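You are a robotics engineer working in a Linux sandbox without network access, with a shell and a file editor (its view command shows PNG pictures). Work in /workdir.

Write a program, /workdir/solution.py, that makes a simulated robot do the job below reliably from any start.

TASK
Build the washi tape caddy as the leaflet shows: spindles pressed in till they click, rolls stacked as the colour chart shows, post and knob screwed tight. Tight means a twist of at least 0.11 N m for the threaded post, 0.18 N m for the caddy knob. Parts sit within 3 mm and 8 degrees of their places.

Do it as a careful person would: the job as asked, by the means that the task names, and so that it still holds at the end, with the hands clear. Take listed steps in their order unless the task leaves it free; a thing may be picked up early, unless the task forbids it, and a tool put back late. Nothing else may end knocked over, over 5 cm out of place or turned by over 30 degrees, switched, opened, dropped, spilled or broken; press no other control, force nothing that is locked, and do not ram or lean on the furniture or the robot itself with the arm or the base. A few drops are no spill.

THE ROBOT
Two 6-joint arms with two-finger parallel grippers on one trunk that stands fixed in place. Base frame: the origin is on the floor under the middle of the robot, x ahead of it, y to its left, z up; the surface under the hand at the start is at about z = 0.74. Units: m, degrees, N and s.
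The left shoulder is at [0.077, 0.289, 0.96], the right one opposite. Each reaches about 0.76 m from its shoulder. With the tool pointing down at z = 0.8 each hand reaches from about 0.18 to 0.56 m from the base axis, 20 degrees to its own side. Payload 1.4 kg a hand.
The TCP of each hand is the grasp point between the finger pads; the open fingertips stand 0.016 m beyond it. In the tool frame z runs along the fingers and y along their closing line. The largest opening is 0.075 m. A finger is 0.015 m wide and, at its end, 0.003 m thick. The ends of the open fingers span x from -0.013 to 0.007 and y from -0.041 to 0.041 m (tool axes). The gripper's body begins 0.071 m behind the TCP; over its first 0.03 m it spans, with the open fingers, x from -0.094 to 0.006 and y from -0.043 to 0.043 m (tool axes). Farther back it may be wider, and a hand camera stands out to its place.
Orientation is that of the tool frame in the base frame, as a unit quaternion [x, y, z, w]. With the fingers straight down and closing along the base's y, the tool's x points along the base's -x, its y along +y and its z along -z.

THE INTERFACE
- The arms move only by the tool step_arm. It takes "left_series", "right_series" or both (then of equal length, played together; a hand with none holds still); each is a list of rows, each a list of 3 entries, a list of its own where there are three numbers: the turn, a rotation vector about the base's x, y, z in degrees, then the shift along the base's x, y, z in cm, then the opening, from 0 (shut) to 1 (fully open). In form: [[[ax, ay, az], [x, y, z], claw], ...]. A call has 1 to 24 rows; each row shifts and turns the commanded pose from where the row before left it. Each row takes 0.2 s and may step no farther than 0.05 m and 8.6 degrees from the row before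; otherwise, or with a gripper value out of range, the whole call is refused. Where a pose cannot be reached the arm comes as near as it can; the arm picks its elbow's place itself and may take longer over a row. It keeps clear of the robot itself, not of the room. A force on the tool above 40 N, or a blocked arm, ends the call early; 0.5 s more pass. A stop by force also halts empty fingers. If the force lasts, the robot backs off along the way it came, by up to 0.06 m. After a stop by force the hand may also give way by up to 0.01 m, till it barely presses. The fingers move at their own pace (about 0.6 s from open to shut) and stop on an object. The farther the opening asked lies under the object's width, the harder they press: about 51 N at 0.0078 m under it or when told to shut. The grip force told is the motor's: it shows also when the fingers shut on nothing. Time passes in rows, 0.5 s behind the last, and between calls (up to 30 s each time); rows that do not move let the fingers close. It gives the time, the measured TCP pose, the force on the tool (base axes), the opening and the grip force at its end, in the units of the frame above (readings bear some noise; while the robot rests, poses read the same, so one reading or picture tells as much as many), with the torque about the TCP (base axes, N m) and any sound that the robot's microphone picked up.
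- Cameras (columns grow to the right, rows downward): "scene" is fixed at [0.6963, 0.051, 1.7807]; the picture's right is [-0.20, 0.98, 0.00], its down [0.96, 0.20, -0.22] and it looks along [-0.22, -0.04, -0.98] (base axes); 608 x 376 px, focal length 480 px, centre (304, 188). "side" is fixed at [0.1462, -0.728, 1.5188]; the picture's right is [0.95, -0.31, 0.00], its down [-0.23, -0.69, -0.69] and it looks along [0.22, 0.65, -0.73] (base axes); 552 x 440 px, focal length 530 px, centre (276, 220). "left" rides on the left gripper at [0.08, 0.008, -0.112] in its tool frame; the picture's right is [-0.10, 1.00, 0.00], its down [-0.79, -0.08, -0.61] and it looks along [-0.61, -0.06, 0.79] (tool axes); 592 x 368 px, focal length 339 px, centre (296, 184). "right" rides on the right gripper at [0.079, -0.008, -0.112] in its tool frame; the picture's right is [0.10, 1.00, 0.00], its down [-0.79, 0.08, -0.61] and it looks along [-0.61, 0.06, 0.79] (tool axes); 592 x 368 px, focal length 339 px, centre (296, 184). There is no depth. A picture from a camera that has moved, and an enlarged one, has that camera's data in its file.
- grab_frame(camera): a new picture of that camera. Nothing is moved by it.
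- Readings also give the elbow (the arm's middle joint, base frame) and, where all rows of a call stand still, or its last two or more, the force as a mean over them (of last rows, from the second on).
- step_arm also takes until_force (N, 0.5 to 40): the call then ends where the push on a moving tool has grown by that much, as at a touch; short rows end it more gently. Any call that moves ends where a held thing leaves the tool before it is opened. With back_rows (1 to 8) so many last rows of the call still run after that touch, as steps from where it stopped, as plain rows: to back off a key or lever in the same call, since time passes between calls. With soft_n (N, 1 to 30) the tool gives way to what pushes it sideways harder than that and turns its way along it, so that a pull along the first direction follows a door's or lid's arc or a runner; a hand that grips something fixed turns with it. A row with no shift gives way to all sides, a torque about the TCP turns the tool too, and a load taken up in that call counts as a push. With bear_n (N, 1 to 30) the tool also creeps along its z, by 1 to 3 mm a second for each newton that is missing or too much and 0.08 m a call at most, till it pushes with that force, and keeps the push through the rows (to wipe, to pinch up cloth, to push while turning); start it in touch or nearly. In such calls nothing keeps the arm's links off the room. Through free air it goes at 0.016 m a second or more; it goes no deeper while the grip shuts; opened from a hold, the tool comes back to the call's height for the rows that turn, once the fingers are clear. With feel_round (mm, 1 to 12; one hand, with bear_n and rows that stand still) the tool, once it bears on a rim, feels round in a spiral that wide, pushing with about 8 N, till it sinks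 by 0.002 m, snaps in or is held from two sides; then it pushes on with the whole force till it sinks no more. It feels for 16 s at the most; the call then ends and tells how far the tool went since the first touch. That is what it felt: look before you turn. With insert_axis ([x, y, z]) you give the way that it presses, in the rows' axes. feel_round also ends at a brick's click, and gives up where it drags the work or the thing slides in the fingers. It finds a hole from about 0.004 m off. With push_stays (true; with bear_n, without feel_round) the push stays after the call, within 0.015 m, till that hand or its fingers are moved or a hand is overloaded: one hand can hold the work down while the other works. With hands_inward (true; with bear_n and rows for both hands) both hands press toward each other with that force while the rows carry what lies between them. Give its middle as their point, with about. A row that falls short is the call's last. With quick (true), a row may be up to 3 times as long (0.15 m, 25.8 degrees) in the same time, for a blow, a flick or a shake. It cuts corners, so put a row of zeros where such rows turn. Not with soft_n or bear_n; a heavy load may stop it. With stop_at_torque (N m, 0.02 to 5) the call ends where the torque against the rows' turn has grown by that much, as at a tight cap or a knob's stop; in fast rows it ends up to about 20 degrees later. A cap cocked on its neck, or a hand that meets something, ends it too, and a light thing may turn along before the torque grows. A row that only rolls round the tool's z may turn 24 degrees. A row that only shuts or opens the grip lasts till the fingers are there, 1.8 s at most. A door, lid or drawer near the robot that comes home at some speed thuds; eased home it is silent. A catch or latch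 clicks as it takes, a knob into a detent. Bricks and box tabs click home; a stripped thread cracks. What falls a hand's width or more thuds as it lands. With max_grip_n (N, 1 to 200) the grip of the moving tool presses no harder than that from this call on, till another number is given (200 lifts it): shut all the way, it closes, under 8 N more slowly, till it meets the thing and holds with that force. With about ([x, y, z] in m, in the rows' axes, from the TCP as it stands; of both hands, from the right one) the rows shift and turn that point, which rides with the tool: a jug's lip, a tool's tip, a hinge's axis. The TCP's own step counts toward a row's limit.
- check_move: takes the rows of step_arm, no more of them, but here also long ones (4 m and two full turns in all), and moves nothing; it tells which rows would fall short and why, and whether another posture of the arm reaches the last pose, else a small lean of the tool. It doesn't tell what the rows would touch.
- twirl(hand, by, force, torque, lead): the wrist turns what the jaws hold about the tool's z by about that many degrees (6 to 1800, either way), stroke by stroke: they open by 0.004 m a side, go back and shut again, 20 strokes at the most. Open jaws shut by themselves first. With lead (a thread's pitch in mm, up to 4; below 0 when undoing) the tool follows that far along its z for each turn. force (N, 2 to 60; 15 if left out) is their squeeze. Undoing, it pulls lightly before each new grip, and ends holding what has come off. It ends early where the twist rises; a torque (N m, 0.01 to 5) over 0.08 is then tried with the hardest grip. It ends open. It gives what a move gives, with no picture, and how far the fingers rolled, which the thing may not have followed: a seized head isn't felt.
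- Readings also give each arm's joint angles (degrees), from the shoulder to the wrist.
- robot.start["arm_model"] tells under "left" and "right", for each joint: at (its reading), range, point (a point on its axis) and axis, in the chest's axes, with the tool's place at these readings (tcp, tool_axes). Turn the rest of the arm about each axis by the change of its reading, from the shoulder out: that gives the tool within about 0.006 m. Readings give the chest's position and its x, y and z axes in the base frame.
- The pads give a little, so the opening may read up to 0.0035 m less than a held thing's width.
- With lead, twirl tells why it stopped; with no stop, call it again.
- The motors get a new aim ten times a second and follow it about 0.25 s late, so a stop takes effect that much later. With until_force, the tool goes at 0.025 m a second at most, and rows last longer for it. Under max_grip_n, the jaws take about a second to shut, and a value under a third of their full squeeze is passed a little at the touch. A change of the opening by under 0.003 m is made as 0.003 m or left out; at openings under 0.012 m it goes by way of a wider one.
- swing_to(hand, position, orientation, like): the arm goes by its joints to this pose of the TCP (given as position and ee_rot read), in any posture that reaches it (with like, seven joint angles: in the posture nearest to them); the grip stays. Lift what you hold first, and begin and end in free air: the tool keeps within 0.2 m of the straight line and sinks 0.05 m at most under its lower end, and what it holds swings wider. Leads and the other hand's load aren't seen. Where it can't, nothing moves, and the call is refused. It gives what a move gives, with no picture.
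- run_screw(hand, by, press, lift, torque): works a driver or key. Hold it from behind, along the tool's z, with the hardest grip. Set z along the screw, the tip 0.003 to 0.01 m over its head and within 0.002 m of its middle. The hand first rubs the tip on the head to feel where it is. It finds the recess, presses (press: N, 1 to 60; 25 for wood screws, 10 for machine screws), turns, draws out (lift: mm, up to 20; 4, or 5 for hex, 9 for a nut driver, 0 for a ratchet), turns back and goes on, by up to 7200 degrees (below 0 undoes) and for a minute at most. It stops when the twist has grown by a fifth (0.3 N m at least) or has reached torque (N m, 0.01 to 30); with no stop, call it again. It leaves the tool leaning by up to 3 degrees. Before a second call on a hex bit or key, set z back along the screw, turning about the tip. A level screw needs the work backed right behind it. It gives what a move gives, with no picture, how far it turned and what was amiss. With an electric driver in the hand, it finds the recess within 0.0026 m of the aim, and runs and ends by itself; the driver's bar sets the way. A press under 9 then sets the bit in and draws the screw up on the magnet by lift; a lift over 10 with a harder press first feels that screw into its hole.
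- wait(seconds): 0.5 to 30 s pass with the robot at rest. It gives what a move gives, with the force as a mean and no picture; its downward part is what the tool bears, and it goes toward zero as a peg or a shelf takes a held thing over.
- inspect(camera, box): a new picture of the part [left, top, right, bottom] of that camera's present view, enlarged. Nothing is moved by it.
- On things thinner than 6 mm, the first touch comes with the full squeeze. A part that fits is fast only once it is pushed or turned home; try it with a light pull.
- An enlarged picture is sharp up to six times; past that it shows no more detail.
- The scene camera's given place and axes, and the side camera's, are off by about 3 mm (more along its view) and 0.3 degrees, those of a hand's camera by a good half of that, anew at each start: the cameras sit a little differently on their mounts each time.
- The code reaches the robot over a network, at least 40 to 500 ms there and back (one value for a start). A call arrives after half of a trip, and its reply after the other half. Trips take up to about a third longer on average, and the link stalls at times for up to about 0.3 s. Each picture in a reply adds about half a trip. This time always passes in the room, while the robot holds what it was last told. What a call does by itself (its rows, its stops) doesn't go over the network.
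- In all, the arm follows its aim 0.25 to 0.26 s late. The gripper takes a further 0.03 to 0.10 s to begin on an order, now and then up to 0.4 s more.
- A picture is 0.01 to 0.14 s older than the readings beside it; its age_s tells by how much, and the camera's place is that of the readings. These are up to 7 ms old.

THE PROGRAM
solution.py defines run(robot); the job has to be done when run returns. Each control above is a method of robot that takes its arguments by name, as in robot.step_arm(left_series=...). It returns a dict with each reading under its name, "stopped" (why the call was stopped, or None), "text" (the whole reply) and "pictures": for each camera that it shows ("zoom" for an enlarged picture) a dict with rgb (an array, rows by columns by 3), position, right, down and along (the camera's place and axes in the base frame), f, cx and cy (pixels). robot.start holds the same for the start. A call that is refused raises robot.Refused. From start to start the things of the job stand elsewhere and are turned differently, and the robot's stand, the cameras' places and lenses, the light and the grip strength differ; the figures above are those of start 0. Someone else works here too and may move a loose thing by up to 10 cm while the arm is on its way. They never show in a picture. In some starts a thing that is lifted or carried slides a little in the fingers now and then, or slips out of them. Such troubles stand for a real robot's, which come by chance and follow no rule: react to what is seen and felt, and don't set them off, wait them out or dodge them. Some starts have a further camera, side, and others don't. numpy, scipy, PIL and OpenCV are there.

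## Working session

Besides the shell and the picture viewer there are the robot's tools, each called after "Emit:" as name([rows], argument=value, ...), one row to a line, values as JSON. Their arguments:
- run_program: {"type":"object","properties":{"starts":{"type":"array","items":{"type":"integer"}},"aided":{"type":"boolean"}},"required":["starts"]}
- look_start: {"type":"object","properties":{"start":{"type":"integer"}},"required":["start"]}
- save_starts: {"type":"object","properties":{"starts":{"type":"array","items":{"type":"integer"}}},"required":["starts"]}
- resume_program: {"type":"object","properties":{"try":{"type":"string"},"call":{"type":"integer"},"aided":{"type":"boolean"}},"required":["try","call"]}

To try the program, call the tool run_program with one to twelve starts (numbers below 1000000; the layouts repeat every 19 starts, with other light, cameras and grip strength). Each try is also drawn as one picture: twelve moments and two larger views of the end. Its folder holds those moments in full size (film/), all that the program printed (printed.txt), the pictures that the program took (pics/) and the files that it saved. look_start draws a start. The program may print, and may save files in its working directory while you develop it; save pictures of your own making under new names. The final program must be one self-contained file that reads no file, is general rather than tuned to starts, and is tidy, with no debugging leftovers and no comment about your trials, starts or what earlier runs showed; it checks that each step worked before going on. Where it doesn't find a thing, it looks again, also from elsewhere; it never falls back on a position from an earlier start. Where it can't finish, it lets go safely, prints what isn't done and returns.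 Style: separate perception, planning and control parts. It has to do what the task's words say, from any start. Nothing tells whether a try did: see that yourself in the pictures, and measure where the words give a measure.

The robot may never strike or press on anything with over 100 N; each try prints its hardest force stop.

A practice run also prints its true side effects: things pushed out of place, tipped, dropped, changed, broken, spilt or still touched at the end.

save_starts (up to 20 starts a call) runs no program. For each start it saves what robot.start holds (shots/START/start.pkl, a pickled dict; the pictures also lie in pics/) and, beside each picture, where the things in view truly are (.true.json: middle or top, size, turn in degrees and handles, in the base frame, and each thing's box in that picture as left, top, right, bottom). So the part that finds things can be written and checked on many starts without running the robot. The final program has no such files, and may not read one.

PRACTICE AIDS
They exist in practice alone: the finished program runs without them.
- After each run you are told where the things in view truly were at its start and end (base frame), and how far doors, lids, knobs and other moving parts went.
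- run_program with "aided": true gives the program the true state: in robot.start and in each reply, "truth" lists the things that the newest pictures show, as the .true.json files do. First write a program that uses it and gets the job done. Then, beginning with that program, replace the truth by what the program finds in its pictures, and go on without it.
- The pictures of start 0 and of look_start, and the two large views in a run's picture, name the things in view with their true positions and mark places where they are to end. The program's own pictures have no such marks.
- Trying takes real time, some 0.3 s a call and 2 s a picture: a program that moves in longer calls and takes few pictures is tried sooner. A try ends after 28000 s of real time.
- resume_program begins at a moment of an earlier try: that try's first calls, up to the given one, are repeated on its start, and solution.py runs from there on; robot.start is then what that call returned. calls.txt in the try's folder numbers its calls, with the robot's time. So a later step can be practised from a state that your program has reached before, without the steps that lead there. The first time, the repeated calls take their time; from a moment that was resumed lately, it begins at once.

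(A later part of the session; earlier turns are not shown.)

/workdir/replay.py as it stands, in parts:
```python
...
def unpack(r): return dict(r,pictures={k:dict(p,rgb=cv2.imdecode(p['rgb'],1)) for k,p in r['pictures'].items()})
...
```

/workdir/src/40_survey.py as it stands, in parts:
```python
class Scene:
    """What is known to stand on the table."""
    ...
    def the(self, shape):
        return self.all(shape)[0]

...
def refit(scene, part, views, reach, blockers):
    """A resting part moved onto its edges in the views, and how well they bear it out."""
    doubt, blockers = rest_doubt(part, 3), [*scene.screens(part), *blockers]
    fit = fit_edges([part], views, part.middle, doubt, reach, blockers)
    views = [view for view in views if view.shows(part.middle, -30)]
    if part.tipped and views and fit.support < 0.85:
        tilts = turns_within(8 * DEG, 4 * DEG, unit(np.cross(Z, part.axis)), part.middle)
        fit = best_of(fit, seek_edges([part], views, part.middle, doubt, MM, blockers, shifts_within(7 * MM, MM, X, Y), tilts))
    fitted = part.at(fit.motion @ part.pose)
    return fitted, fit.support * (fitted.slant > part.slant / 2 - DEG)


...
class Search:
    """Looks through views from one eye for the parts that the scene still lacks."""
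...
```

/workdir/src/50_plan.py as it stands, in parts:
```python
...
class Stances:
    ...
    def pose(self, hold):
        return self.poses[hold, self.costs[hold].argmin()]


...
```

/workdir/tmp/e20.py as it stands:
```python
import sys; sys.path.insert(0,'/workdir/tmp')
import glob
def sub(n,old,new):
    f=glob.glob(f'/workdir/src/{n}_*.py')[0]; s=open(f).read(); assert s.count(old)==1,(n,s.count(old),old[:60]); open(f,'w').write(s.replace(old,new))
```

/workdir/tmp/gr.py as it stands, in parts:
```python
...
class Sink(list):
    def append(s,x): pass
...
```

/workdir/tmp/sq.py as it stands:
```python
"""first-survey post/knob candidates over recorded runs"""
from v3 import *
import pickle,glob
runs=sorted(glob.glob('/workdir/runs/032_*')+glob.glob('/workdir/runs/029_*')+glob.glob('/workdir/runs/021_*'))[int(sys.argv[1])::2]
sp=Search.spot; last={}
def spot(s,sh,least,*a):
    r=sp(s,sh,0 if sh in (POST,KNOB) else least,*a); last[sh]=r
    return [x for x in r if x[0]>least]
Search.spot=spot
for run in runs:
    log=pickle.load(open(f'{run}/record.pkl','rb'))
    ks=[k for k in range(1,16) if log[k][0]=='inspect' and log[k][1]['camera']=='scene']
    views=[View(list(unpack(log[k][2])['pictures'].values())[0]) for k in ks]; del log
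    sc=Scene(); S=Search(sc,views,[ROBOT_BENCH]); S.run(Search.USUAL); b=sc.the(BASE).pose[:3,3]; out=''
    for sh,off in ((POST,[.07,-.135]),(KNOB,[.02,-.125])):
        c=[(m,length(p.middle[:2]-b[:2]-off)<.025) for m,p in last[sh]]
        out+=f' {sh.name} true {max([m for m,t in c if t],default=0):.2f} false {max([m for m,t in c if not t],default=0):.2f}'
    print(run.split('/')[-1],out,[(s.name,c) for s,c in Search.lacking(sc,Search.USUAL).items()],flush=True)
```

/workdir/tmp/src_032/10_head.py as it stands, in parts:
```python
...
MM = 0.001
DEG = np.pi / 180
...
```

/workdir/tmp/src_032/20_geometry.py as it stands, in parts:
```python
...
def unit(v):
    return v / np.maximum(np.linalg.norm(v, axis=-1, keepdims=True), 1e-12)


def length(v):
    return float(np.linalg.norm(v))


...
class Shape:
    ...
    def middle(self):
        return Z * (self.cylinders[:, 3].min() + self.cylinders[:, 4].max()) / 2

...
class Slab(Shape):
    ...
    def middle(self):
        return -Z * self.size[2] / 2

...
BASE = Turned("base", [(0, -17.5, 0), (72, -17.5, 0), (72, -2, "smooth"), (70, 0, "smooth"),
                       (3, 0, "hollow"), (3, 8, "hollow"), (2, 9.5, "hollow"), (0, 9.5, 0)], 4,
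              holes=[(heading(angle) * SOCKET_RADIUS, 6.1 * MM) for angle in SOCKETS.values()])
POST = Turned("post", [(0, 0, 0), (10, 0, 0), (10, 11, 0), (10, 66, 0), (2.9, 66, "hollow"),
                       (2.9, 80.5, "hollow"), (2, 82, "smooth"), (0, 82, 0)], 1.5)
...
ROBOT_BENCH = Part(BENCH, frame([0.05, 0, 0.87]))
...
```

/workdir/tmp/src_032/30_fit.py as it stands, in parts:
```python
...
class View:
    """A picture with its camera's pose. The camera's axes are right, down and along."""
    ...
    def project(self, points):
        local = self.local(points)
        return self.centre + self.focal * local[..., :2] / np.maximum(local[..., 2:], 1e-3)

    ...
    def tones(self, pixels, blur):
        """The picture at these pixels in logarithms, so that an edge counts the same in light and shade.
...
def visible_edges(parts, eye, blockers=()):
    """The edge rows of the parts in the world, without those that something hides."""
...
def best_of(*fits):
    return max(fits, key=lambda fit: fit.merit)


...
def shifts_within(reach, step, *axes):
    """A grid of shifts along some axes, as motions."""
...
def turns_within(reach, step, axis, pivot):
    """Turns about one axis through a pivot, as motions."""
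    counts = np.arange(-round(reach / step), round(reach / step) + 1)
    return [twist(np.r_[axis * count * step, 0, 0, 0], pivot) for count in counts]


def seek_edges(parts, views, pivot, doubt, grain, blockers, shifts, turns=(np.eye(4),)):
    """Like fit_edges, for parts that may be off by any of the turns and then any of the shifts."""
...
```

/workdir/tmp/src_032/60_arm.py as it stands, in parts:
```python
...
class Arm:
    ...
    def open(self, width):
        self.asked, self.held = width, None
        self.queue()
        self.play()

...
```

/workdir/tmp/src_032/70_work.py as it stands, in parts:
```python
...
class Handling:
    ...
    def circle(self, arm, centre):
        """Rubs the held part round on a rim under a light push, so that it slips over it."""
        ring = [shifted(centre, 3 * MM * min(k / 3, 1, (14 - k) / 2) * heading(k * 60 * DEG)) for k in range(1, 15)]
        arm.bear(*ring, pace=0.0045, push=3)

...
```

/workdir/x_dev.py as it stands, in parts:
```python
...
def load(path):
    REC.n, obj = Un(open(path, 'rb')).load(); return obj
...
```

```bash
cd /workdir/tmp; python sp.py 032_start88 POST "[.602,-.209,.79]" >/dev/null; cp o.png o_a.png;  python sp.py 032_start92 POST "[.56,-.19,.79]" > /dev/null; python -c "
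import cv2,numpy as np
cv2.imwrite('o.png',np.vstack([cv2.imread('o_a.png'),cv2.imread('o.png')]))"; head -30 ../runs/032_start92/notes.txt | cut -c1-220; grep -n "post" ../runs/032_start88/notes.txt | head -20 | cut -c1-200
```

```text
[11] doubted []
[11] parts 22 {'back': ['black', 'brown', 'grey', 'white'], 'left': ['red', 'orange', 'yellow', 'pink'], 'right': ['purple', 'blue', 'teal', 'green']}
[28] calibration 6 [ 0.42  1.03  0.06  2.03 -1.24 -1.08] 22
[45] calibration 7 [-0.56  0.33 -0.32 -1.04  1.16  1.2 ] 22
[45] CKPT 0 cpu 32.08
[45] STEP post 136
[49] pick post right 0.2469 sup=0.88/195 d=[-0.01  0.04 -0.    3.67 -0.46 -0.03] sd=[0.09 0.21 0.5  0.34 0.09 0.41]
[53] shut 0.0187 41.3 [-0.17 -0.23 -0.32  0.28 -0.1   0.95]
[55]   anchor left sup=0.69/238 d=[-0.1  -0.34  0.12  1.62 -2.84  3.29] sd=[0.07 0.07 0.21 0.1  0.4  0.19]
[55] place 0.007582 lean 20
[57]   follow sup=0.69/237 d=[ 0.    0.   -1.41  0.08 -0.21 -0.03] sd=[0.02 0.02 0.25 0.08 0.14 0.05]
[58]   anchor right sup=0.97/133 d=[ 0.01 -0.1   1.7   1.25  2.07  0.59] sd=[0.12 0.14 0.14 0.11 0.1  0.14]
[58]   held sup=0.68/241 d=[-0.59 -0.19 -0.06 -1.28 -0.47  1.58] sd=[0.21 0.24 0.49 0.21 0.19 0.22] wide 8.19 8.266 
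[58] align [  0.38   0.02   0.38   3.33   0.97 -20.09]
[60]   follow sup=0.68/234 d=[ 0.    0.   -0.18  0.07  0.15 -0.02] sd=[0.02 0.02 0.24 0.07 0.14 0.05]
[61]   anchor right sup=0.98/125 d=[-0.08 -0.01 -0.09  1.26 -2.31  0.35] sd=[0.11 0.13 0.14 0.1  0.09 0.1 ]
[61]   held sup=0.71/241 d=[-0.26  0.36 -0.14  0.04  0.03 -0.14] sd=[0.21 0.25 0.49 0.2  0.19 0.21] wide 8.506 8.754 
[63]   follow sup=0.70/220 d=[ 0.    0.    0.48  0.06  0.18 -0.03] sd=[0.02 0.02 0.2  0.07 0.14 0.05]
[64]   anchor right sup=0.99/121 d=[-0.02 -0.03 -0.46 -0.17 -0.44 -0.52] sd=[0.12 0.14 0.15 0.1  0.1  0.1 ]
[64]   held sup=0.66/243 d=[-0.67  1.22 -0.09  0.05  0.01 -0.05] sd=[0.21 0.24 0.5  0.19 0.18 0.2 ] wide 7.77 7.895 
[64] peck 0 before [ 0.34 -0.26 -0.06 -0.35 -0.21 -0.57] after [ 0.    0.    0.    0.04 -0.43 -5.95] aside [0. 0.] [3.2, 2.5, 5.0]
[66] turned 103.4 of 80 False [-0.13  0.57  0.64 -2.23 -1.28 -1.93] 0.0187 [5.5, 2.7, 15.0] [-0.04, 0.32, -0.07]
[68]   follow sup=0.72/222 d=[ 0.    0.    1.9   0.37  0.25 -0.03] sd=[0.02 0.02 0.21 0.07 0.14 0.05]
[68]   seated sup=0.48/117 d=[ 0.02 -0.03 -0.    0.16 -0.01 -0.88] sd=[0.24 0.17 0.25 0.09 0.24 0.15] [ 0.18 -0.    3.87]
[71] turned 103.5 of 108 False [ 0.2   0.46  0.81 -1.97  0.45 -4.76] 0.0187 [3.5, 2.0, 10.6] [0.06, -0.08, 0.05]
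[73]   follow sup=0.65/221 d=[ 0.    0.   -1.6   0.13  0.47 -0.03] sd=[0.02 0.02 0.21 0.07 0.14 0.05]
[73]   seated sup=0.56/113 d=[ 0.08 -0.19  0.   -0.35 -0.07 -1.22] sd=[0.24 0.14 0.25 0.08 0.24 0.14] [-0.22 -0.02  3.53]
[76] turned 99.91 of 104 False [ 0.22  0.8   0.41 -1.45  0.74 -6.56] 0.0187 [-6.1, -4.6, 8.2] [0.19, -0.34, 0.07]
[78]   follow sup=0.63/221 d=[-0.    0.    0.99  0.22  0.3  -0.02] sd=[0.02 0.02 0.23 0.08 0.13 0.05]
[78]   seated sup=0.53/108 d=[ 0.09 -0.48 -0.   -0.27 -0.08 -1.65] sd=[0.24 0.15 0.25 0.08 0.24 0.15] [ 0.08 -0.01  3.1 ]
6:[45] STEP post 113.5
7:[50] pick post right 0.4215 sup=0.15/183 d=[-0.05  0.04 -0.   -1.89 10.51  0.24] sd=[0.43 0.25 0.5  0.19 0.6  0.43]
8:[50] MISHAP the post is not where it was
9:[50] STEP post 128
15:[78] MISHAP no hand can get at the post
16:[78] STEP post 201.1
22:[106] pick post right 0.4309 sup=0.77/164 d=[-0.42 -0.13 -0.    2.56 -1.2   0.53] sd=[0.12 0.36 0.5  0.39 0.09 0.24]
```

View /workdir/tmp/o.png

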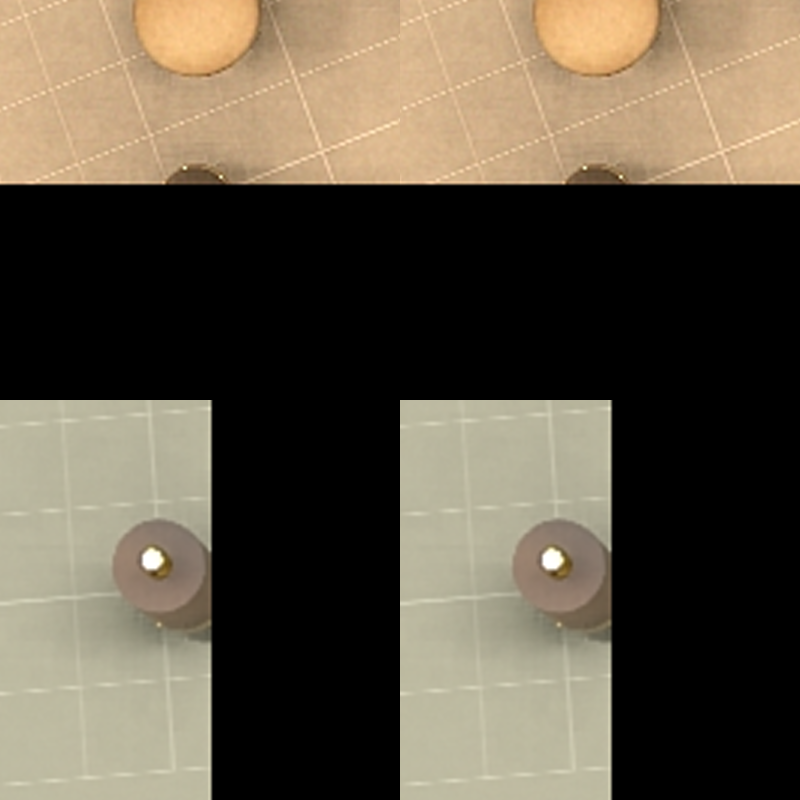

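```bash
cd /workdir/tmp; python - <<'E'
from e20 import sub
sub('35','return np.clip(-tones.mean(2) / 0.35, 0, 1)','return np.clip(0.6 - 2 * tones.mean(2), 0.6, 1)')
E
cat v3.py | head -30; (python sq.py 0 > sq0.txt 2>&1 & python sq.py 1 > sq1.txt 2>&1; wait); cat sq0.txt sq1.txt | sort | cut -c1-50,70-
```

```text
import sys,time; sys.path.insert(0,'/workdir')
from replay import *
G=program(); G['REC']=type('R',(),{'n':0})(); globals().update({k:v for k,v in G.items() if not k.startswith('__') and k not in ('load',)})
G['note']=lambda *a:None
def fresh(run,ck=0):
    J=G['load'](f'/workdir/runs/{run}/ck_{ck}.pkl'); sc=J.bench.scene
    P=Planner(sc,J.bench.planner.calibrations); P.take_stock(); return J,P,sc
chart={'back':['black','brown','grey','white'],'left':['red','orange','yellow','pink'],'right':['purple','blue','teal','green']}
if __name__=='__main__':
  for run in sys.argv[1:]:
    t=time.time(); J,P,sc=fresh(run); steps=leaflet_steps(chart); b=sc.the(BASE); done=[]; out=[]
    for step in steps:
        ch=[p for p in sc.all(step.shape) if p not in done and p.colour==step.colour]
        if not ch: out.append(f'[{step.name} missing]'); continue
        for k in range(4):
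            p,T=P.choose(ch,step); ch=[p]
            if T.cost>5 or T.stop is not None:
                pk=min(P.picks(h,p,p.pose).best.min() for h in HANDS); pl=min(P.places(h,p,step).best.min() for h in HANDS)
                out.append(f'{step.name} {T.cost:.1f}{"R" if T.stop is not None else ""}({pk:.1f},{pl:.1f})' if T.cost>5 else f'{step.name} R')
            if T.stop is None: break
            p.pose=T.stop
        p.pose=b.pose@step.seat; done.append(p)
    print(run,int(run.split('start')[1])%19,b.pose[:2,3],'; '.join(out),f'{time.time()-t:.0f}s',flush=True)
def state(run,n):
    J=G['load'](f'/workdir/tmp/st_{run}_{n}.pkl'); return J,J.bench.planner,J.bench.scene
021_start39  post true 0.71 false 0.35 knob true 0
021_start41  post true 0.84 false 0.43 knob true 0
021_start42  post true 0.86 false 0.49 knob true 0
021_start44  post true 0.74 false 0.33 knob true 0
021_start48  post true 0.83 false 0.32 knob true 0
021_start49  post true 0.81 false 0.46 knob true 0
021_start55  post true 0.81 false 0.32 knob true 0
021_start59  post true 0.88 false 0.40 knob true 0
021_start62  post true 0.58 false 0.30 knob true 0
021_start66  post true 0.87 false 0.55 knob true 0
021_start70  post true 0.82 false 0.40 knob true 0
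021_start75  post true 0.88 false 0.43 knob true 0
029_start113  post true 0.48 false 0.39 knob true post', 1)]
029_start74  post true 0.82 false 0.42 knob true 0
029_start76  post true 0.69 false 0.26 knob true 0
029_start77  post true 0.64 false 0.28 knob true 0
029_start78  post true 0.85 false 0.44 knob true 0
029_start79  post true 0.86 false 0.50 knob true 0
029_start80  post true 0.75 false 0.30 knob true 0
029_start81  post true 0.75 false 0.35 knob true 0
029_start82  post true 0.84 false 0.47 knob true 0
029_start83  post true 0.78 false 0.52 knob true 0
029_start84  post true 0.82 false 0.36 knob true 0
029_start85  post true 0.81 false 0.49 knob true 0
032_start113  post true 0.48 false 0.39 knob true post', 1)]
032_start86  post true 0.82 false 0.40 knob true 0
032_start87  post true 0.89 false 0.49 knob true 0oll', 1)]
032_start88  post true 0.34 false 0.39 knob true 0ost', 1)]
032_start89  post true 0.76 false 0.38 knob true 0
032_start90  post true 0.79 false 0.43 knob true 0
032_start91  post true 0.89 false 0.33 knob true 0
032_start92  post true 0.60 false 0.37 knob true 0
032_start93  post true 0.90 false 0.48 knob true 0
032_start95  post true 0.87 false 0.43 knob true 0
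032_start96  post true 0.45 false 0.32 knob true 0ost', 1)]
032_start97  post true 0.79 false 0.37 knob true 0
```

```bash
cd /workdir/tmp; cat > sr.py <<'E'
from v3 import *
import pickle
ims=[]
for run in sys.argv[1:]:
    log=pickle.load(open(f'/workdir/runs/{run}/record.pkl','rb'))
    ks=[k for k in range(1,20) if log[k][0]=='inspect' and log[k][1]['camera']=='scene']
    views=[View(list(unpack(log[k][2])['pictures'].values())[0]) for k in ks]; del log
    sc=Scene(); S=Search(sc,views,[ROBOT_BENCH]); got=[]
    bf=Search.best_fit
    def best_fit(s,guesses,reach):
        r=bf(s,guesses,reach)
        if guesses[0].shape is POST: got.append((guesses[0],r))
        return r
    Search.best_fit=best_fit
    S.run(Search.USUAL); Search.best_fit=bf
    b=sc.the(BASE).pose[:3,3]
    g,r=min(got,key=lambda x:length(x[0].middle[:2]-b[:2]-[.07,-.135]))
    print(run,g.middle.round(4),r[1].middle.round(4),r[0])
    row=[]
    for q in (None,g,r[1]):
        im=np.zeros((400,400,3),np.uint8)
        v0=views[0]
        for v in views:
            u=v.project(g.middle); s=4
            w=cv2.warpAffine(v.rgb,np.array([[s,0,200-u[0]*s+1.5],[0,s,200-u[1]*s+1.5]]),(400,400),flags=cv2.INTER_CUBIC)
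            im=np.where(w.sum(2,keepdims=True)>im.sum(2,keepdims=True),w,im)
        im=np.ascontiguousarray(im)
        if q is not None:
            for w in (v.project(visible_edges([q],v.eye)[:,:3])-u)*s+200: cv2.circle(im,(int(w[0]),int(w[1])),1,(0,255,255),-1)
        row.append(im)
    ims.append(np.hstack(row))
cv2.imwrite('o.png',np.vstack(ims)[...,::-1])
E
python sr.py 032_start88 032_start96 032_start113; grep -n "def survey" -A40 ../src/70_work.py ../src/45_calibrate.py ../src/80_job.py | head -90
```

```text
032_start88 [ 0.6  -0.21  0.79] [ 0.6  -0.21  0.79] 0.24398226924927666
032_start96 [ 0.57 -0.1   0.79] [ 0.57 -0.1   0.79] 0.3059572326249588
032_start113 [ 0.52 -0.21  0.79] [ 0.52 -0.22  0.79] 0.3716335862198046
../src/70_work.py:64:    def survey(self, wanted):
../src/70_work.py-65-        """Checks the loose parts against the scene camera's views, searches these for the rest, and gives them."""
../src/70_work.py-66-        self.park()
../src/70_work.py-67-        search = Search(self.scene, self.link.scene_views(Search.WORKSPACE), self.own_parts(), phantoms=self.phantoms)
../src/70_work.py-68-        doubted = search.recheck([part for part in self.scene.parts
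../src/70_work.py-69-                                  if part not in self.assembly and part.shape not in (MAT, CHART)])
../src/70_work.py-70-        note("doubted", [part.name for part in doubted])
../src/70_work.py-71-        search.run(wanted)
../src/70_work.py-72-        Search.restore(self.scene, doubted)
../src/70_work.py-73-        self.lost += [part for part in doubted if part not in self.scene.parts]
../src/70_work.py-74-        return search.views
../src/70_work.py-75-
../src/70_work.py-76-    def overview(self, arm, joints):
../src/70_work.py-77-        """A hand's view of the table from a stance, or None. The known parts in it calibrate the arm."""
../src/70_work.py-78-        calibration = arm.calibration
../src/70_work.py-79-        try:
../src/70_work.py-80-            self.travel(arm, joints)
../src/70_work.py-81-        except Mishap:
../src/70_work.py-82-            return None
../src/70_work.py-83-        picture = self.link.picture(arm.hand)
../src/70_work.py-84-        read = View.told_pose(picture) @ inverse(calibration.told_camera)
../src/70_work.py-85-        calibration.see_fingers(picture, arm.opening)
../src/70_work.py-86-        view = View(picture, arm.pose @ calibration.camera)
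../src/70_work.py-87-        for wide in (False, True)[calibration.doubt(read) > DEG:]:
../src/70_work.py-88-            camera, fit = locate_camera(self.scene.parts, view, [arm.gripper, ROBOT_BENCH], wide)
../src/70_work.py-89-            if fit.support > 0.5:
../src/70_work.py-90-                break
../src/70_work.py-91-        if fit.support > Fit.SEEN:
../src/70_work.py-92-            calibration.learn(read, camera, fit)
../src/70_work.py-93-            view.pose = camera
../src/70_work.py-94-        elif calibration.doubt(read) > DEG:
../src/70_work.py-95-            return None
../src/70_work.py-96-        return view, Gripper(view.pose @ inverse(calibration.camera), arm.opening)
../src/70_work.py-97-
../src/70_work.py-98-    def calibrate(self, arm):
../src/70_work.py-99-        """Learns how the arm truly stands; gives the overviews that it took for that."""
../src/70_work.py-100-        arm.calibration.see_fingers(self.link.lenses[arm.hand], self.link.robot.start[f"{arm.hand}_grip_width"])
../src/70_work.py-101-        stances, overviews = list(self.planner.calibration_stances(arm.hand, self.CALIBRATION_VIEWS)), []
../src/70_work.py-102-        joints = stances[0]
../src/70_work.py-103-        while stances:
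../src/70_work.py-104-            stances.sort(key=lambda stance: abs(stance - joints).max())
```

View /workdir/tmp/o.png

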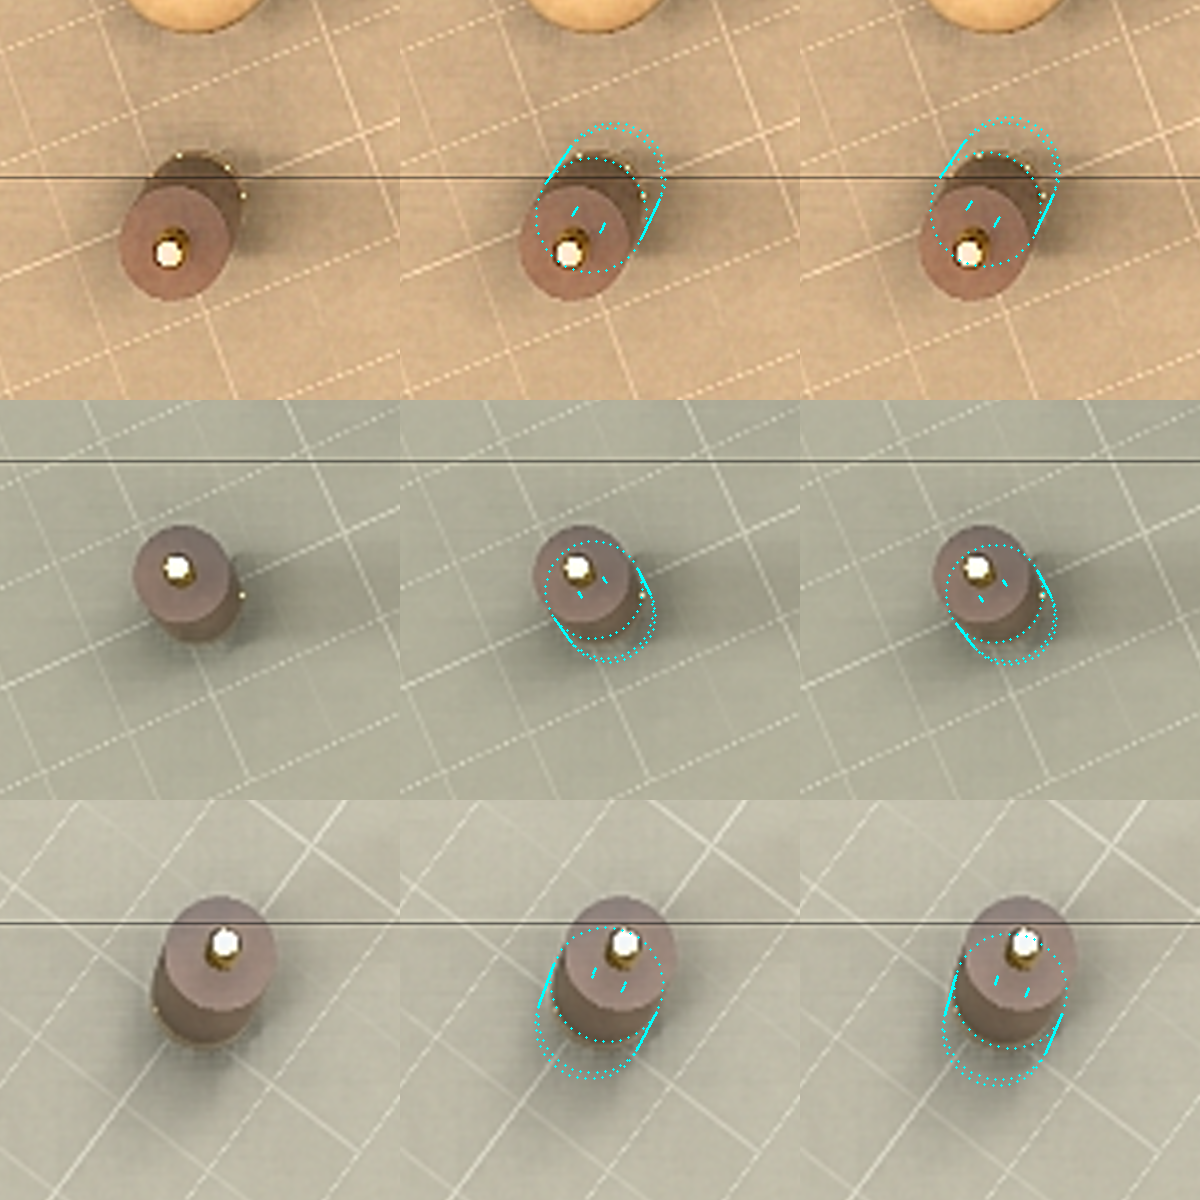

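```bash
cd /workdir; cat src/30_fit.py; grep -n "def face" -B2 -A12 src/20_geometry.py
```

```text
# ======================================================================================
# PERCEPTION
# ======================================================================================

class View:
    """A picture with its camera's pose. The camera's axes are right, down and along."""

    HUE_STRESS = 2.5

    def __init__(self, picture, pose=None):
        self.rgb = np.asarray(picture["rgb"])
        self.focal = picture["f"]
        self.centre = np.array([picture["cx"], picture["cy"]])
        self.size = np.array(self.rgb.shape[1::-1])
        self.pose = self.told_pose(picture) if pose is None else pose

    @staticmethod
    def told_pose(picture):
        u, _, v = np.linalg.svd(np.column_stack([picture[k] for k in ("right", "down", "along")]))
        return frame(picture["position"], u @ v)

    @property
    def eye(self):
        return self.pose[:3, 3]

    def local(self, points):
        return (np.asarray(points) - self.eye) @ self.pose[:3, :3]

    def project(self, points):
        local = self.local(points)
        return self.centre + self.focal * local[..., :2] / np.maximum(local[..., 2:], 1e-3)

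    def shows(self, points, border=3):
        pixels = self.project(points)
        inside = ((pixels > border) & (pixels < self.size - border)).all(-1)
        return inside & (self.local(points)[..., 2] > 0.02)

    def slop(self, place):
        """By how much this view may differ from another camera's about a place: most of all in distance."""
        sight = np.r_[0, 0, 0, place - self.eye]
        return spread(0.15, 0.15) + 0.015 ** 2 * np.outer(sight, sight)

    def onto_level(self, points, height):
        """Where the lines of sight through the points meet a level plane."""
        sight = points - self.eye
        return self.eye + sight * (height - self.eye[2]) / np.minimum(sight[..., 2:], -1e-6)

    def tones(self, pixels, blur):
        """The picture at these pixels in logarithms, so that an edge counts the same in light and shade.

        Hue is stressed over brightness: pale wood differs from the mat mostly in hue.
        """
        flat = pixels.reshape(-1, 2)
        low = np.clip(flat.min(0) - 3 * blur - 2, 0, self.size - 2).astype(int)
        high = np.clip(flat.max(0) + 3 * blur + 2, low + 2, self.size).astype(int)
        cut = self.rgb[low[1]:high[1], low[0]:high[0]].astype(np.float32)
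        logs = np.log(sample(cv2.GaussianBlur(cut, (0, 0), blur), pixels - low) + 25)
        return cv2.transform(logs, self.HUE_STRESS * np.eye(3) + (1 - self.HUE_STRESS) / 3)

    def colours(self, points):
        return sample(self.rgb, self.project(points)[None])[0].astype(float)


def sample(image, pixels):
    pixels = (pixels - 0.5).astype(np.float32)
    return cv2.remap(image, pixels[..., 0], pixels[..., 1], cv2.INTER_LINEAR,
                     borderMode=cv2.BORDER_REPLICATE)


def visible_edges(parts, eye, blockers=()):
    """The edge rows of the parts in the world, without those that something hides."""
    found = []
    for part in parts:
        rows = part.shape.edges(apply(inverse(part.pose), eye))
        rows[:, :9] = (rows[:, :9].reshape(-1, 3) @ part.pose[:3, :3].T).reshape(-1, 9)
        rows[:, :3] += part.pose[:3, 3]
        found.append(rows)
    rows = np.concatenate(found)
    for blocker in (*parts, *blockers):
        rows = rows[~blocker.hides(rows[:, :3], eye)]
    return rows


def exposure(part, eye, blockers):
    """The share of a part's edges that the blockers leave in sight."""
    return len(visible_edges([part], eye, blockers)) / len(visible_edges([part], eye))


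def picture_normals(view, rows):
    """Each edge point's pixel, and the direction across the edge to its outer side."""
    pixels = view.project(rows[:, :3])
    along = unit(view.project(rows[:, :3] + 1e-4 * rows[:, 3:6]) - pixels)
    normals = np.c_[along[:, 1], -along[:, 0]]
    outward = view.project(rows[:, :3] + 1e-4 * rows[:, 6:9]) - pixels
    return pixels, normals * np.where((normals * outward).sum(1) < 0, -1, 1)[:, None]


class EdgeSearch:
    """Looks across each expected edge of one view for the edges that are really there."""

    STEPS = 12
    CLEAR_CONTRAST = 0.12

    def __init__(self, view, rows, reach):
        self.view, self.points = view, rows[:, :3]
        pixels, self.normals = picture_normals(view, rows)
        self.scale = view.focal / view.local(self.points)[:, 2]
        self.span = max(reach * float(np.median(self.scale)), 2.5)
        step = self.span / self.STEPS
        blur = max(0.7 * step, 0.8)
        gap = max(int(round(blur / step)), 1)
        offsets = np.arange(-self.STEPS - gap - 1, self.STEPS + gap + 2) * step
        lines = pixels[:, None] + offsets[None, :, None] * self.normals[:, None]
        sideways = 1.5 * blur * np.c_[-self.normals[:, 1], self.normals[:, 0]][:, None]
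        before, centre, after = np.split(view.tones(np.concatenate([lines - sideways, lines, lines + sideways]), blur), 3)
        profile = (before + centre + after) / 3
        change = (profile[:, 2 * gap:] - profile[:, :-2 * gap]) * blur / (gap * step)
        strength = np.linalg.norm(change, axis=2)
        strength *= np.where(change.sum(2) * rows[:, 9:] < 0, 0.3, 1)
        askew = np.linalg.norm(after - before, axis=2)[:, gap + 1:-gap - 1] / 1.5
        low, mid, high = strength[:, :-2], strength[:, 1:-1], strength[:, 2:]
        peak = (mid > low) & (mid >= high)
        fraction = np.where(peak, (high - low) / np.maximum(2 * (2 * mid - low - high), 1e-9), 0)
        self.offsets = offsets[gap + 1:-gap - 1] + fraction * step
        clear = mid ** 2 / (mid ** 2 + self.CLEAR_CONTRAST ** 2 + 2 * askew ** 2)
        self.merits = peak * clear * np.sqrt(mid / (mid.max(1, keepdims=True) + 1e-9))
        self.pixels = pixels

    def match(self, motion, softness):
        """For the points after a motion: how far each is from its best edge, and that edge's merit."""
        points = apply(motion, self.points)
        moved = ((self.view.project(points) - self.pixels) * self.normals).sum(1)
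        misses = self.offsets - moved[:, None]
        width = max(softness * self.span, 0.7)
        merits = self.merits / (1 + (misses / width) ** 2) ** 2
        best = np.arange(len(points)), merits.argmax(1)
        return points, misses[best] / self.scale, merits[best]

    def slopes(self, points, pivot):
        """How each point moves across its edge, per turn about the pivot and per shift."""
        local = self.view.local(points)
        inward = -(self.normals * local[:, :2]).sum(1) / local[:, 2]
        across = np.c_[self.normals, inward] @ self.view.pose[:3, :3].T
        return np.c_[np.cross(points - pivot, across), across]


class Fit:
    """The motion that lays some parts onto their edges in the views, and how well it does."""

    SEEN, CLEAR = 0.4, 0.62

    def __init__(self, motion, pivot, covariance, supports):
        """supports: for each view, how well each of its edge points meets an edge."""
        self.motion, self.pivot, self.covariance = motion, pivot, covariance
        self.seen = sum(map(len, supports))
        self.support = sum(map(np.sum, supports)) / max(self.seen, 1)
        self.disputed = any(len(points) > 60 and points.mean() < 0.25 for points in supports)

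    @property
    def merit(self):
        """For choosing between fits: how far the support is from being chance."""
        return (self.support - EdgeMap.CHANCE) * np.sqrt(self.seen)


def best_of(*fits):
    return max(fits, key=lambda fit: fit.merit)


def likelier(near, wide, parts):
    """The fit of some parts near where they should be, unless the one from a wide search is much better."""
    marks = bounds(parts, 0.0)
    apart = np.linalg.norm(apply(wide.motion, marks) - apply(near.motion, marks), axis=1).max()
    wide.seen = min(wide.seen, near.seen)
    return wide if wide.merit > near.merit * np.interp(apart, (3 * MM, 9 * MM), (1, 1.35)) else near


def spread(turns, shifts, axes=None):
    """A covariance of turns (degrees) and shifts (MM), about and along the columns of axes."""
    sigma = np.r_[np.broadcast_to(turns, 3) * DEG, np.broadcast_to(shifts, 3) * MM]
    axes = np.kron(np.eye(2), np.eye(3) if axes is None else axes)
    return axes @ np.diag(sigma ** 2) @ axes.T


def fit_edges(parts, views, pivot, doubt, reach, blockers=(), start=None):
    """Moves the parts together till their edges lie on those of the pictures.

    doubt is the covariance of that motion beforehand, reach how far off an edge may be.
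    Where the views come from different cameras, each may see the parts a little aside.
    """
    weight, step = np.linalg.inv(doubt), np.zeros(6) if start is None else np.array(start, float)
    eyes = [view.eye.tobytes() for view in views]
    slops, asides = [view.slop(pivot) * (len(set(eyes)) > 1) for view in views], np.zeros((len(views), 6))
    reaches = [reach]
    while reaches[-1] > 0.9 * MM:
        reaches.append(reaches[-1] / 2)
    for reach in reaches:
        searches, sights = {}, {}
        for k, (view, eye) in enumerate(zip(views, eyes)):
            motion = twist(step + asides[k], pivot)
            if eye not in sights:
                sights[eye] = visible_edges([part.at(motion @ part.pose) for part in parts], view.eye, blockers)
            rows = sights[eye][view.shows(sights[eye][:, :3])]
            if len(rows) > 4:
                searches[k] = EdgeSearch(view, rows, reach), inverse(motion)
        if not searches:
            return Fit(twist(step, pivot), pivot, doubt, [])
        seen = sum(len(search.points) for search, _ in searches.values())
        for softness in (0.6, 0.45, 0.3, 0.3):
            normals, pulls, supports = np.zeros((len(views), 6, 6)), np.zeros((len(views), 6)), []
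            for k, (search, origin) in searches.items():
                points, misses, merits = search.match(twist(step + asides[k], pivot) @ origin, softness)
                slopes = search.slopes(points, pivot + step[3:])
                noise = (0.08 * MM) ** 2 + (0.35 / search.scale) ** 2 + (0.12 * reach) ** 2
                weighted = slopes.T * merits / noise * min(1, 60 / seen)
                trust = np.linalg.inv(np.eye(6) + weighted @ slopes @ slops[k])
                normals[k], pulls[k] = trust @ weighted @ slopes, trust @ weighted @ (misses + slopes @ asides[k])
                supports.append(np.minimum(2 * merits, 1))
            covariance = np.linalg.inv(weight + normals.sum(0))
            change = covariance @ (pulls.sum(0) - weight @ step)
            step, asides = step + change, np.einsum("kij,kj->ki", slops, pulls - normals @ change)
    return Fit(twist(step, pivot), pivot + step[3:], covariance, supports)


def edge_field(tones, faint):
    """Each pixel's edge as a complex number: near 1 in size if clear, its angle twice the normal's."""
    slope = cv2.Sobel(tones, cv2.CV_32F, 0, 1) / 8 + 1j * cv2.Sobel(tones, cv2.CV_32F, 1, 0) / 8
    return ((slope ** 2).sum(2) / ((abs(slope) ** 2).sum(2) + faint ** 2)).astype(np.complex64)


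def thinned(rows, count):
    return rows[np.linspace(0, len(rows) - 1, min(len(rows), count)).astype(int)]


class EdgeMap:
    """The edges of one view at a coarse grain, for trying very many poses of some parts."""

    CHANCE = 0.15

    def __init__(self, view, place, grain, blockers):
        """What the blockers hide of things as far away as place is left out."""
        depth = view.local(place)[2]
        self.view, self.stride = view, max(grain * view.focal / depth, 1.0)
        spots = np.stack(np.meshgrid(*(np.arange(self.stride / 2, side, self.stride) for side in view.size)), -1)
        coarse = spots[::2, ::2]
        points = apply(view.pose, depth * np.dstack([(coarse - view.centre) / view.focal, np.ones(coarse.shape[:2])]))
        hidden = np.zeros(coarse.shape[:2], bool)
        for blocker in blockers:
            hidden |= blocker.hides(points.reshape(-1, 3), view.eye).reshape(hidden.shape)
        shown = ~np.kron(hidden, np.ones((2, 2), bool))[:len(spots), :spots.shape[1]]
        self.shown = np.pad(shown, 1)
        self.field = np.pad(edge_field(view.tones(spots, 1.1 * self.stride), 0.04) * shown, 1)

    def scores(self, parts, motions):
        """For each of some small motions of the parts, how many of their edge points meet an edge."""
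        rows = thinned(visible_edges(parts, self.view.eye), 300)
        _, normals = picture_normals(self.view, rows)
        moves = (inverse(self.view.pose) @ motions).astype(np.float32)
        local = moves[:, :3, :3] @ rows[:, :3].T.astype(np.float32) + moves[:, :3, 3:]
        pixels = self.view.focal * local[:, :2] / np.maximum(local[:, 2:], 1e-3) + self.view.centre[:, None]
        column, row = (np.clip(pixels[:, k] / self.stride + 1, 0, self.field.shape[1 - k] - 1).astype(int) for k in (0, 1))
        weights = ((normals[:, 1] - 1j * normals[:, 0]) ** 2).astype(np.complex64)
        return (self.field[row, column] @ weights).real - self.CHANCE * self.shown[row, column].sum(1)


def shifts_within(reach, step, *axes):
    """A grid of shifts along some axes, as motions."""
    counts = np.arange(-round(reach / step), round(reach / step) + 1)
    shifts = np.array(list(itertools.product(counts * step, repeat=len(axes)))) @ np.array(axes)
    motions = np.tile(np.eye(4), (len(shifts), 1, 1))
    motions[:, :3, 3] = shifts
    return motions[np.linalg.norm(shifts, axis=1) < reach + step / 2]


def turns_within(reach, step, axis, pivot):
    """Turns about one axis through a pivot, as motions."""
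    counts = np.arange(-round(reach / step), round(reach / step) + 1)
    return [twist(np.r_[axis * count * step, 0, 0, 0], pivot) for count in counts]


def seek_edges(parts, views, pivot, doubt, grain, blockers, shifts, turns=(np.eye(4),)):
    """Like fit_edges, for parts that may be off by any of the turns and then any of the shifts."""
    maps = [EdgeMap(view, pivot, grain, blockers) for view in views]
    scores = np.array([sum(edges.scores([part.at(motion @ part.pose) for part in parts], shifts) for edges in maps)
                       for motion in turns])
    marks = bounds(parts, 0.0)
    places = np.array([shifts[:, :3, :3] @ apply(motion, marks).T + shifts[:, :3, 3:] for motion in turns])
    fits, least = [], scores.max() - 0.4 * abs(scores.max())
    while len(fits) < 3 and scores.max() >= least:
        best = np.unravel_index(scores.argmax(), scores.shape)
        scores[np.linalg.norm(places - places[best], axis=2).max(-1) < 3.5 * grain] = -np.inf
        motion = shifts[best[1]] @ turns[best[0]]
        fit = fit_edges([part.at(motion @ part.pose) for part in parts], views, apply(motion, pivot), doubt,
                        2 * grain, blockers)
        fit.motion = fit.motion @ motion
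        fits.append(fit)
    return best_of(*fits)


375-
376-    @property
377:    def face(self):
378-        """Points where the part shows its own colour."""
379-        if self.shape is ROLL:
380-            ring = 17.3 * MM * around(np.arange(24) * 15 * DEG)
381-            return apply(self.pose, ring + Z * (ROLL_HEIGHT if self.axis[2] > 0 else 0))
382-        return apply(self.pose, self.shape.skin(6 * MM) * 0.7 + self.shape.middle * 0.3)
383-
384-    def at(self, pose):
385-        return Part(self.shape, pose, self.colour)
386-
387-    def hides(self, points, eye):
388-        sight = unit(points - eye)
389-        near = np.linalg.norm(np.cross(self.middle - eye, sight), axis=1) < self.shape.extent
```

```bash
cd /workdir/tmp; grep -n "^def unit" -A4 ../src/20_geometry.py; python - <<'E'
from e20 import sub
sub('40','''    if part.tipped and views and fit.support < 0.85:
        tilts = turns_within(8 * DEG, 4 * DEG, unit(np.cross(Z, part.axis)), part.middle)
        fit = best_of(fit, seek_edges([part], views, part.middle, doubt, MM, blockers, shifts_within(7 * MM, MM, X, Y), tilts))
''','''    if (part.tipped or (part.shape is POST and not part.lying)) and views and fit.support < 0.85:
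        tilts = turns_within(8 * DEG * part.tipped, 4 * DEG, unit(np.cross(Z, part.axis)), part.middle)
        fit = best_of(fit, seek_edges([part], views, part.middle, doubt, MM, blockers, shifts_within(8 * MM, MM, X, Y), tilts))
''')
E
(python sq.py 0 > sq0.txt 2>&1 & python sq.py 1 > sq1.txt 2>&1; wait); cat sq0.txt sq1.txt | sort | cut -c1-40,66-
```

```text
5:def unit(v):
6-    return v / np.maximum(np.linalg.norm(v, axis=-1, keepdims=True), 1e-12)
7-
8-
9-def length(v):
021_start39  post true 0.71 false 0.37 k[]
021_start41  post true 0.84 false 0.43 k[]
021_start42  post true 0.86 false 0.50 k[]
021_start44  post true 0.74 false 0.32 k[]
021_start48  post true 0.83 false 0.32 k[]
021_start49  post true 0.81 false 0.47 k[]
021_start55  post true 0.81 false 0.35 k[]
021_start59  post true 0.88 false 0.40 k[]
021_start62  post true 0.74 false 0.33 k[]
021_start66  post true 0.87 false 0.55 k[]
021_start70  post true 0.82 false 0.41 k[]
021_start75  post true 0.88 false 0.43 k[]
029_start113  post true 0.64 false 0.39  []
029_start74  post true 0.82 false 0.42 k[]
029_start76  post true 0.69 false 0.33 k[]
029_start77  post true 0.64 false 0.35 k[]
029_start78  post true 0.85 false 0.44 k[]
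029_start79  post true 0.86 false 0.50 k[]
029_start80  post true 0.75 false 0.31 k[]
029_start81  post true 0.75 false 0.38 k[]
029_start82  post true 0.84 false 0.50 k[]
029_start83  post true 0.78 false 0.53 k[]
029_start84  post true 0.82 false 0.38 k[]
029_start85  post true 0.81 false 0.52 k[]
032_start113  post true 0.64 false 0.39  []
032_start86  post true 0.82 false 0.40 k[]
032_start87  post true 0.89 false 0.50 k[('roll', 1)]
032_start88  post true 0.59 false 0.46 k[]
032_start89  post true 0.76 false 0.44 k[]
032_start90  post true 0.79 false 0.45 k[]
032_start91  post true 0.89 false 0.34 k[]
032_start92  post true 0.60 false 0.37 k[]
032_start93  post true 0.90 false 0.49 k[]
032_start95  post true 0.87 false 0.49 k[]
032_start96  post true 0.66 false 0.33 k[]
032_start97  post true 0.79 false 0.38 k[]
```

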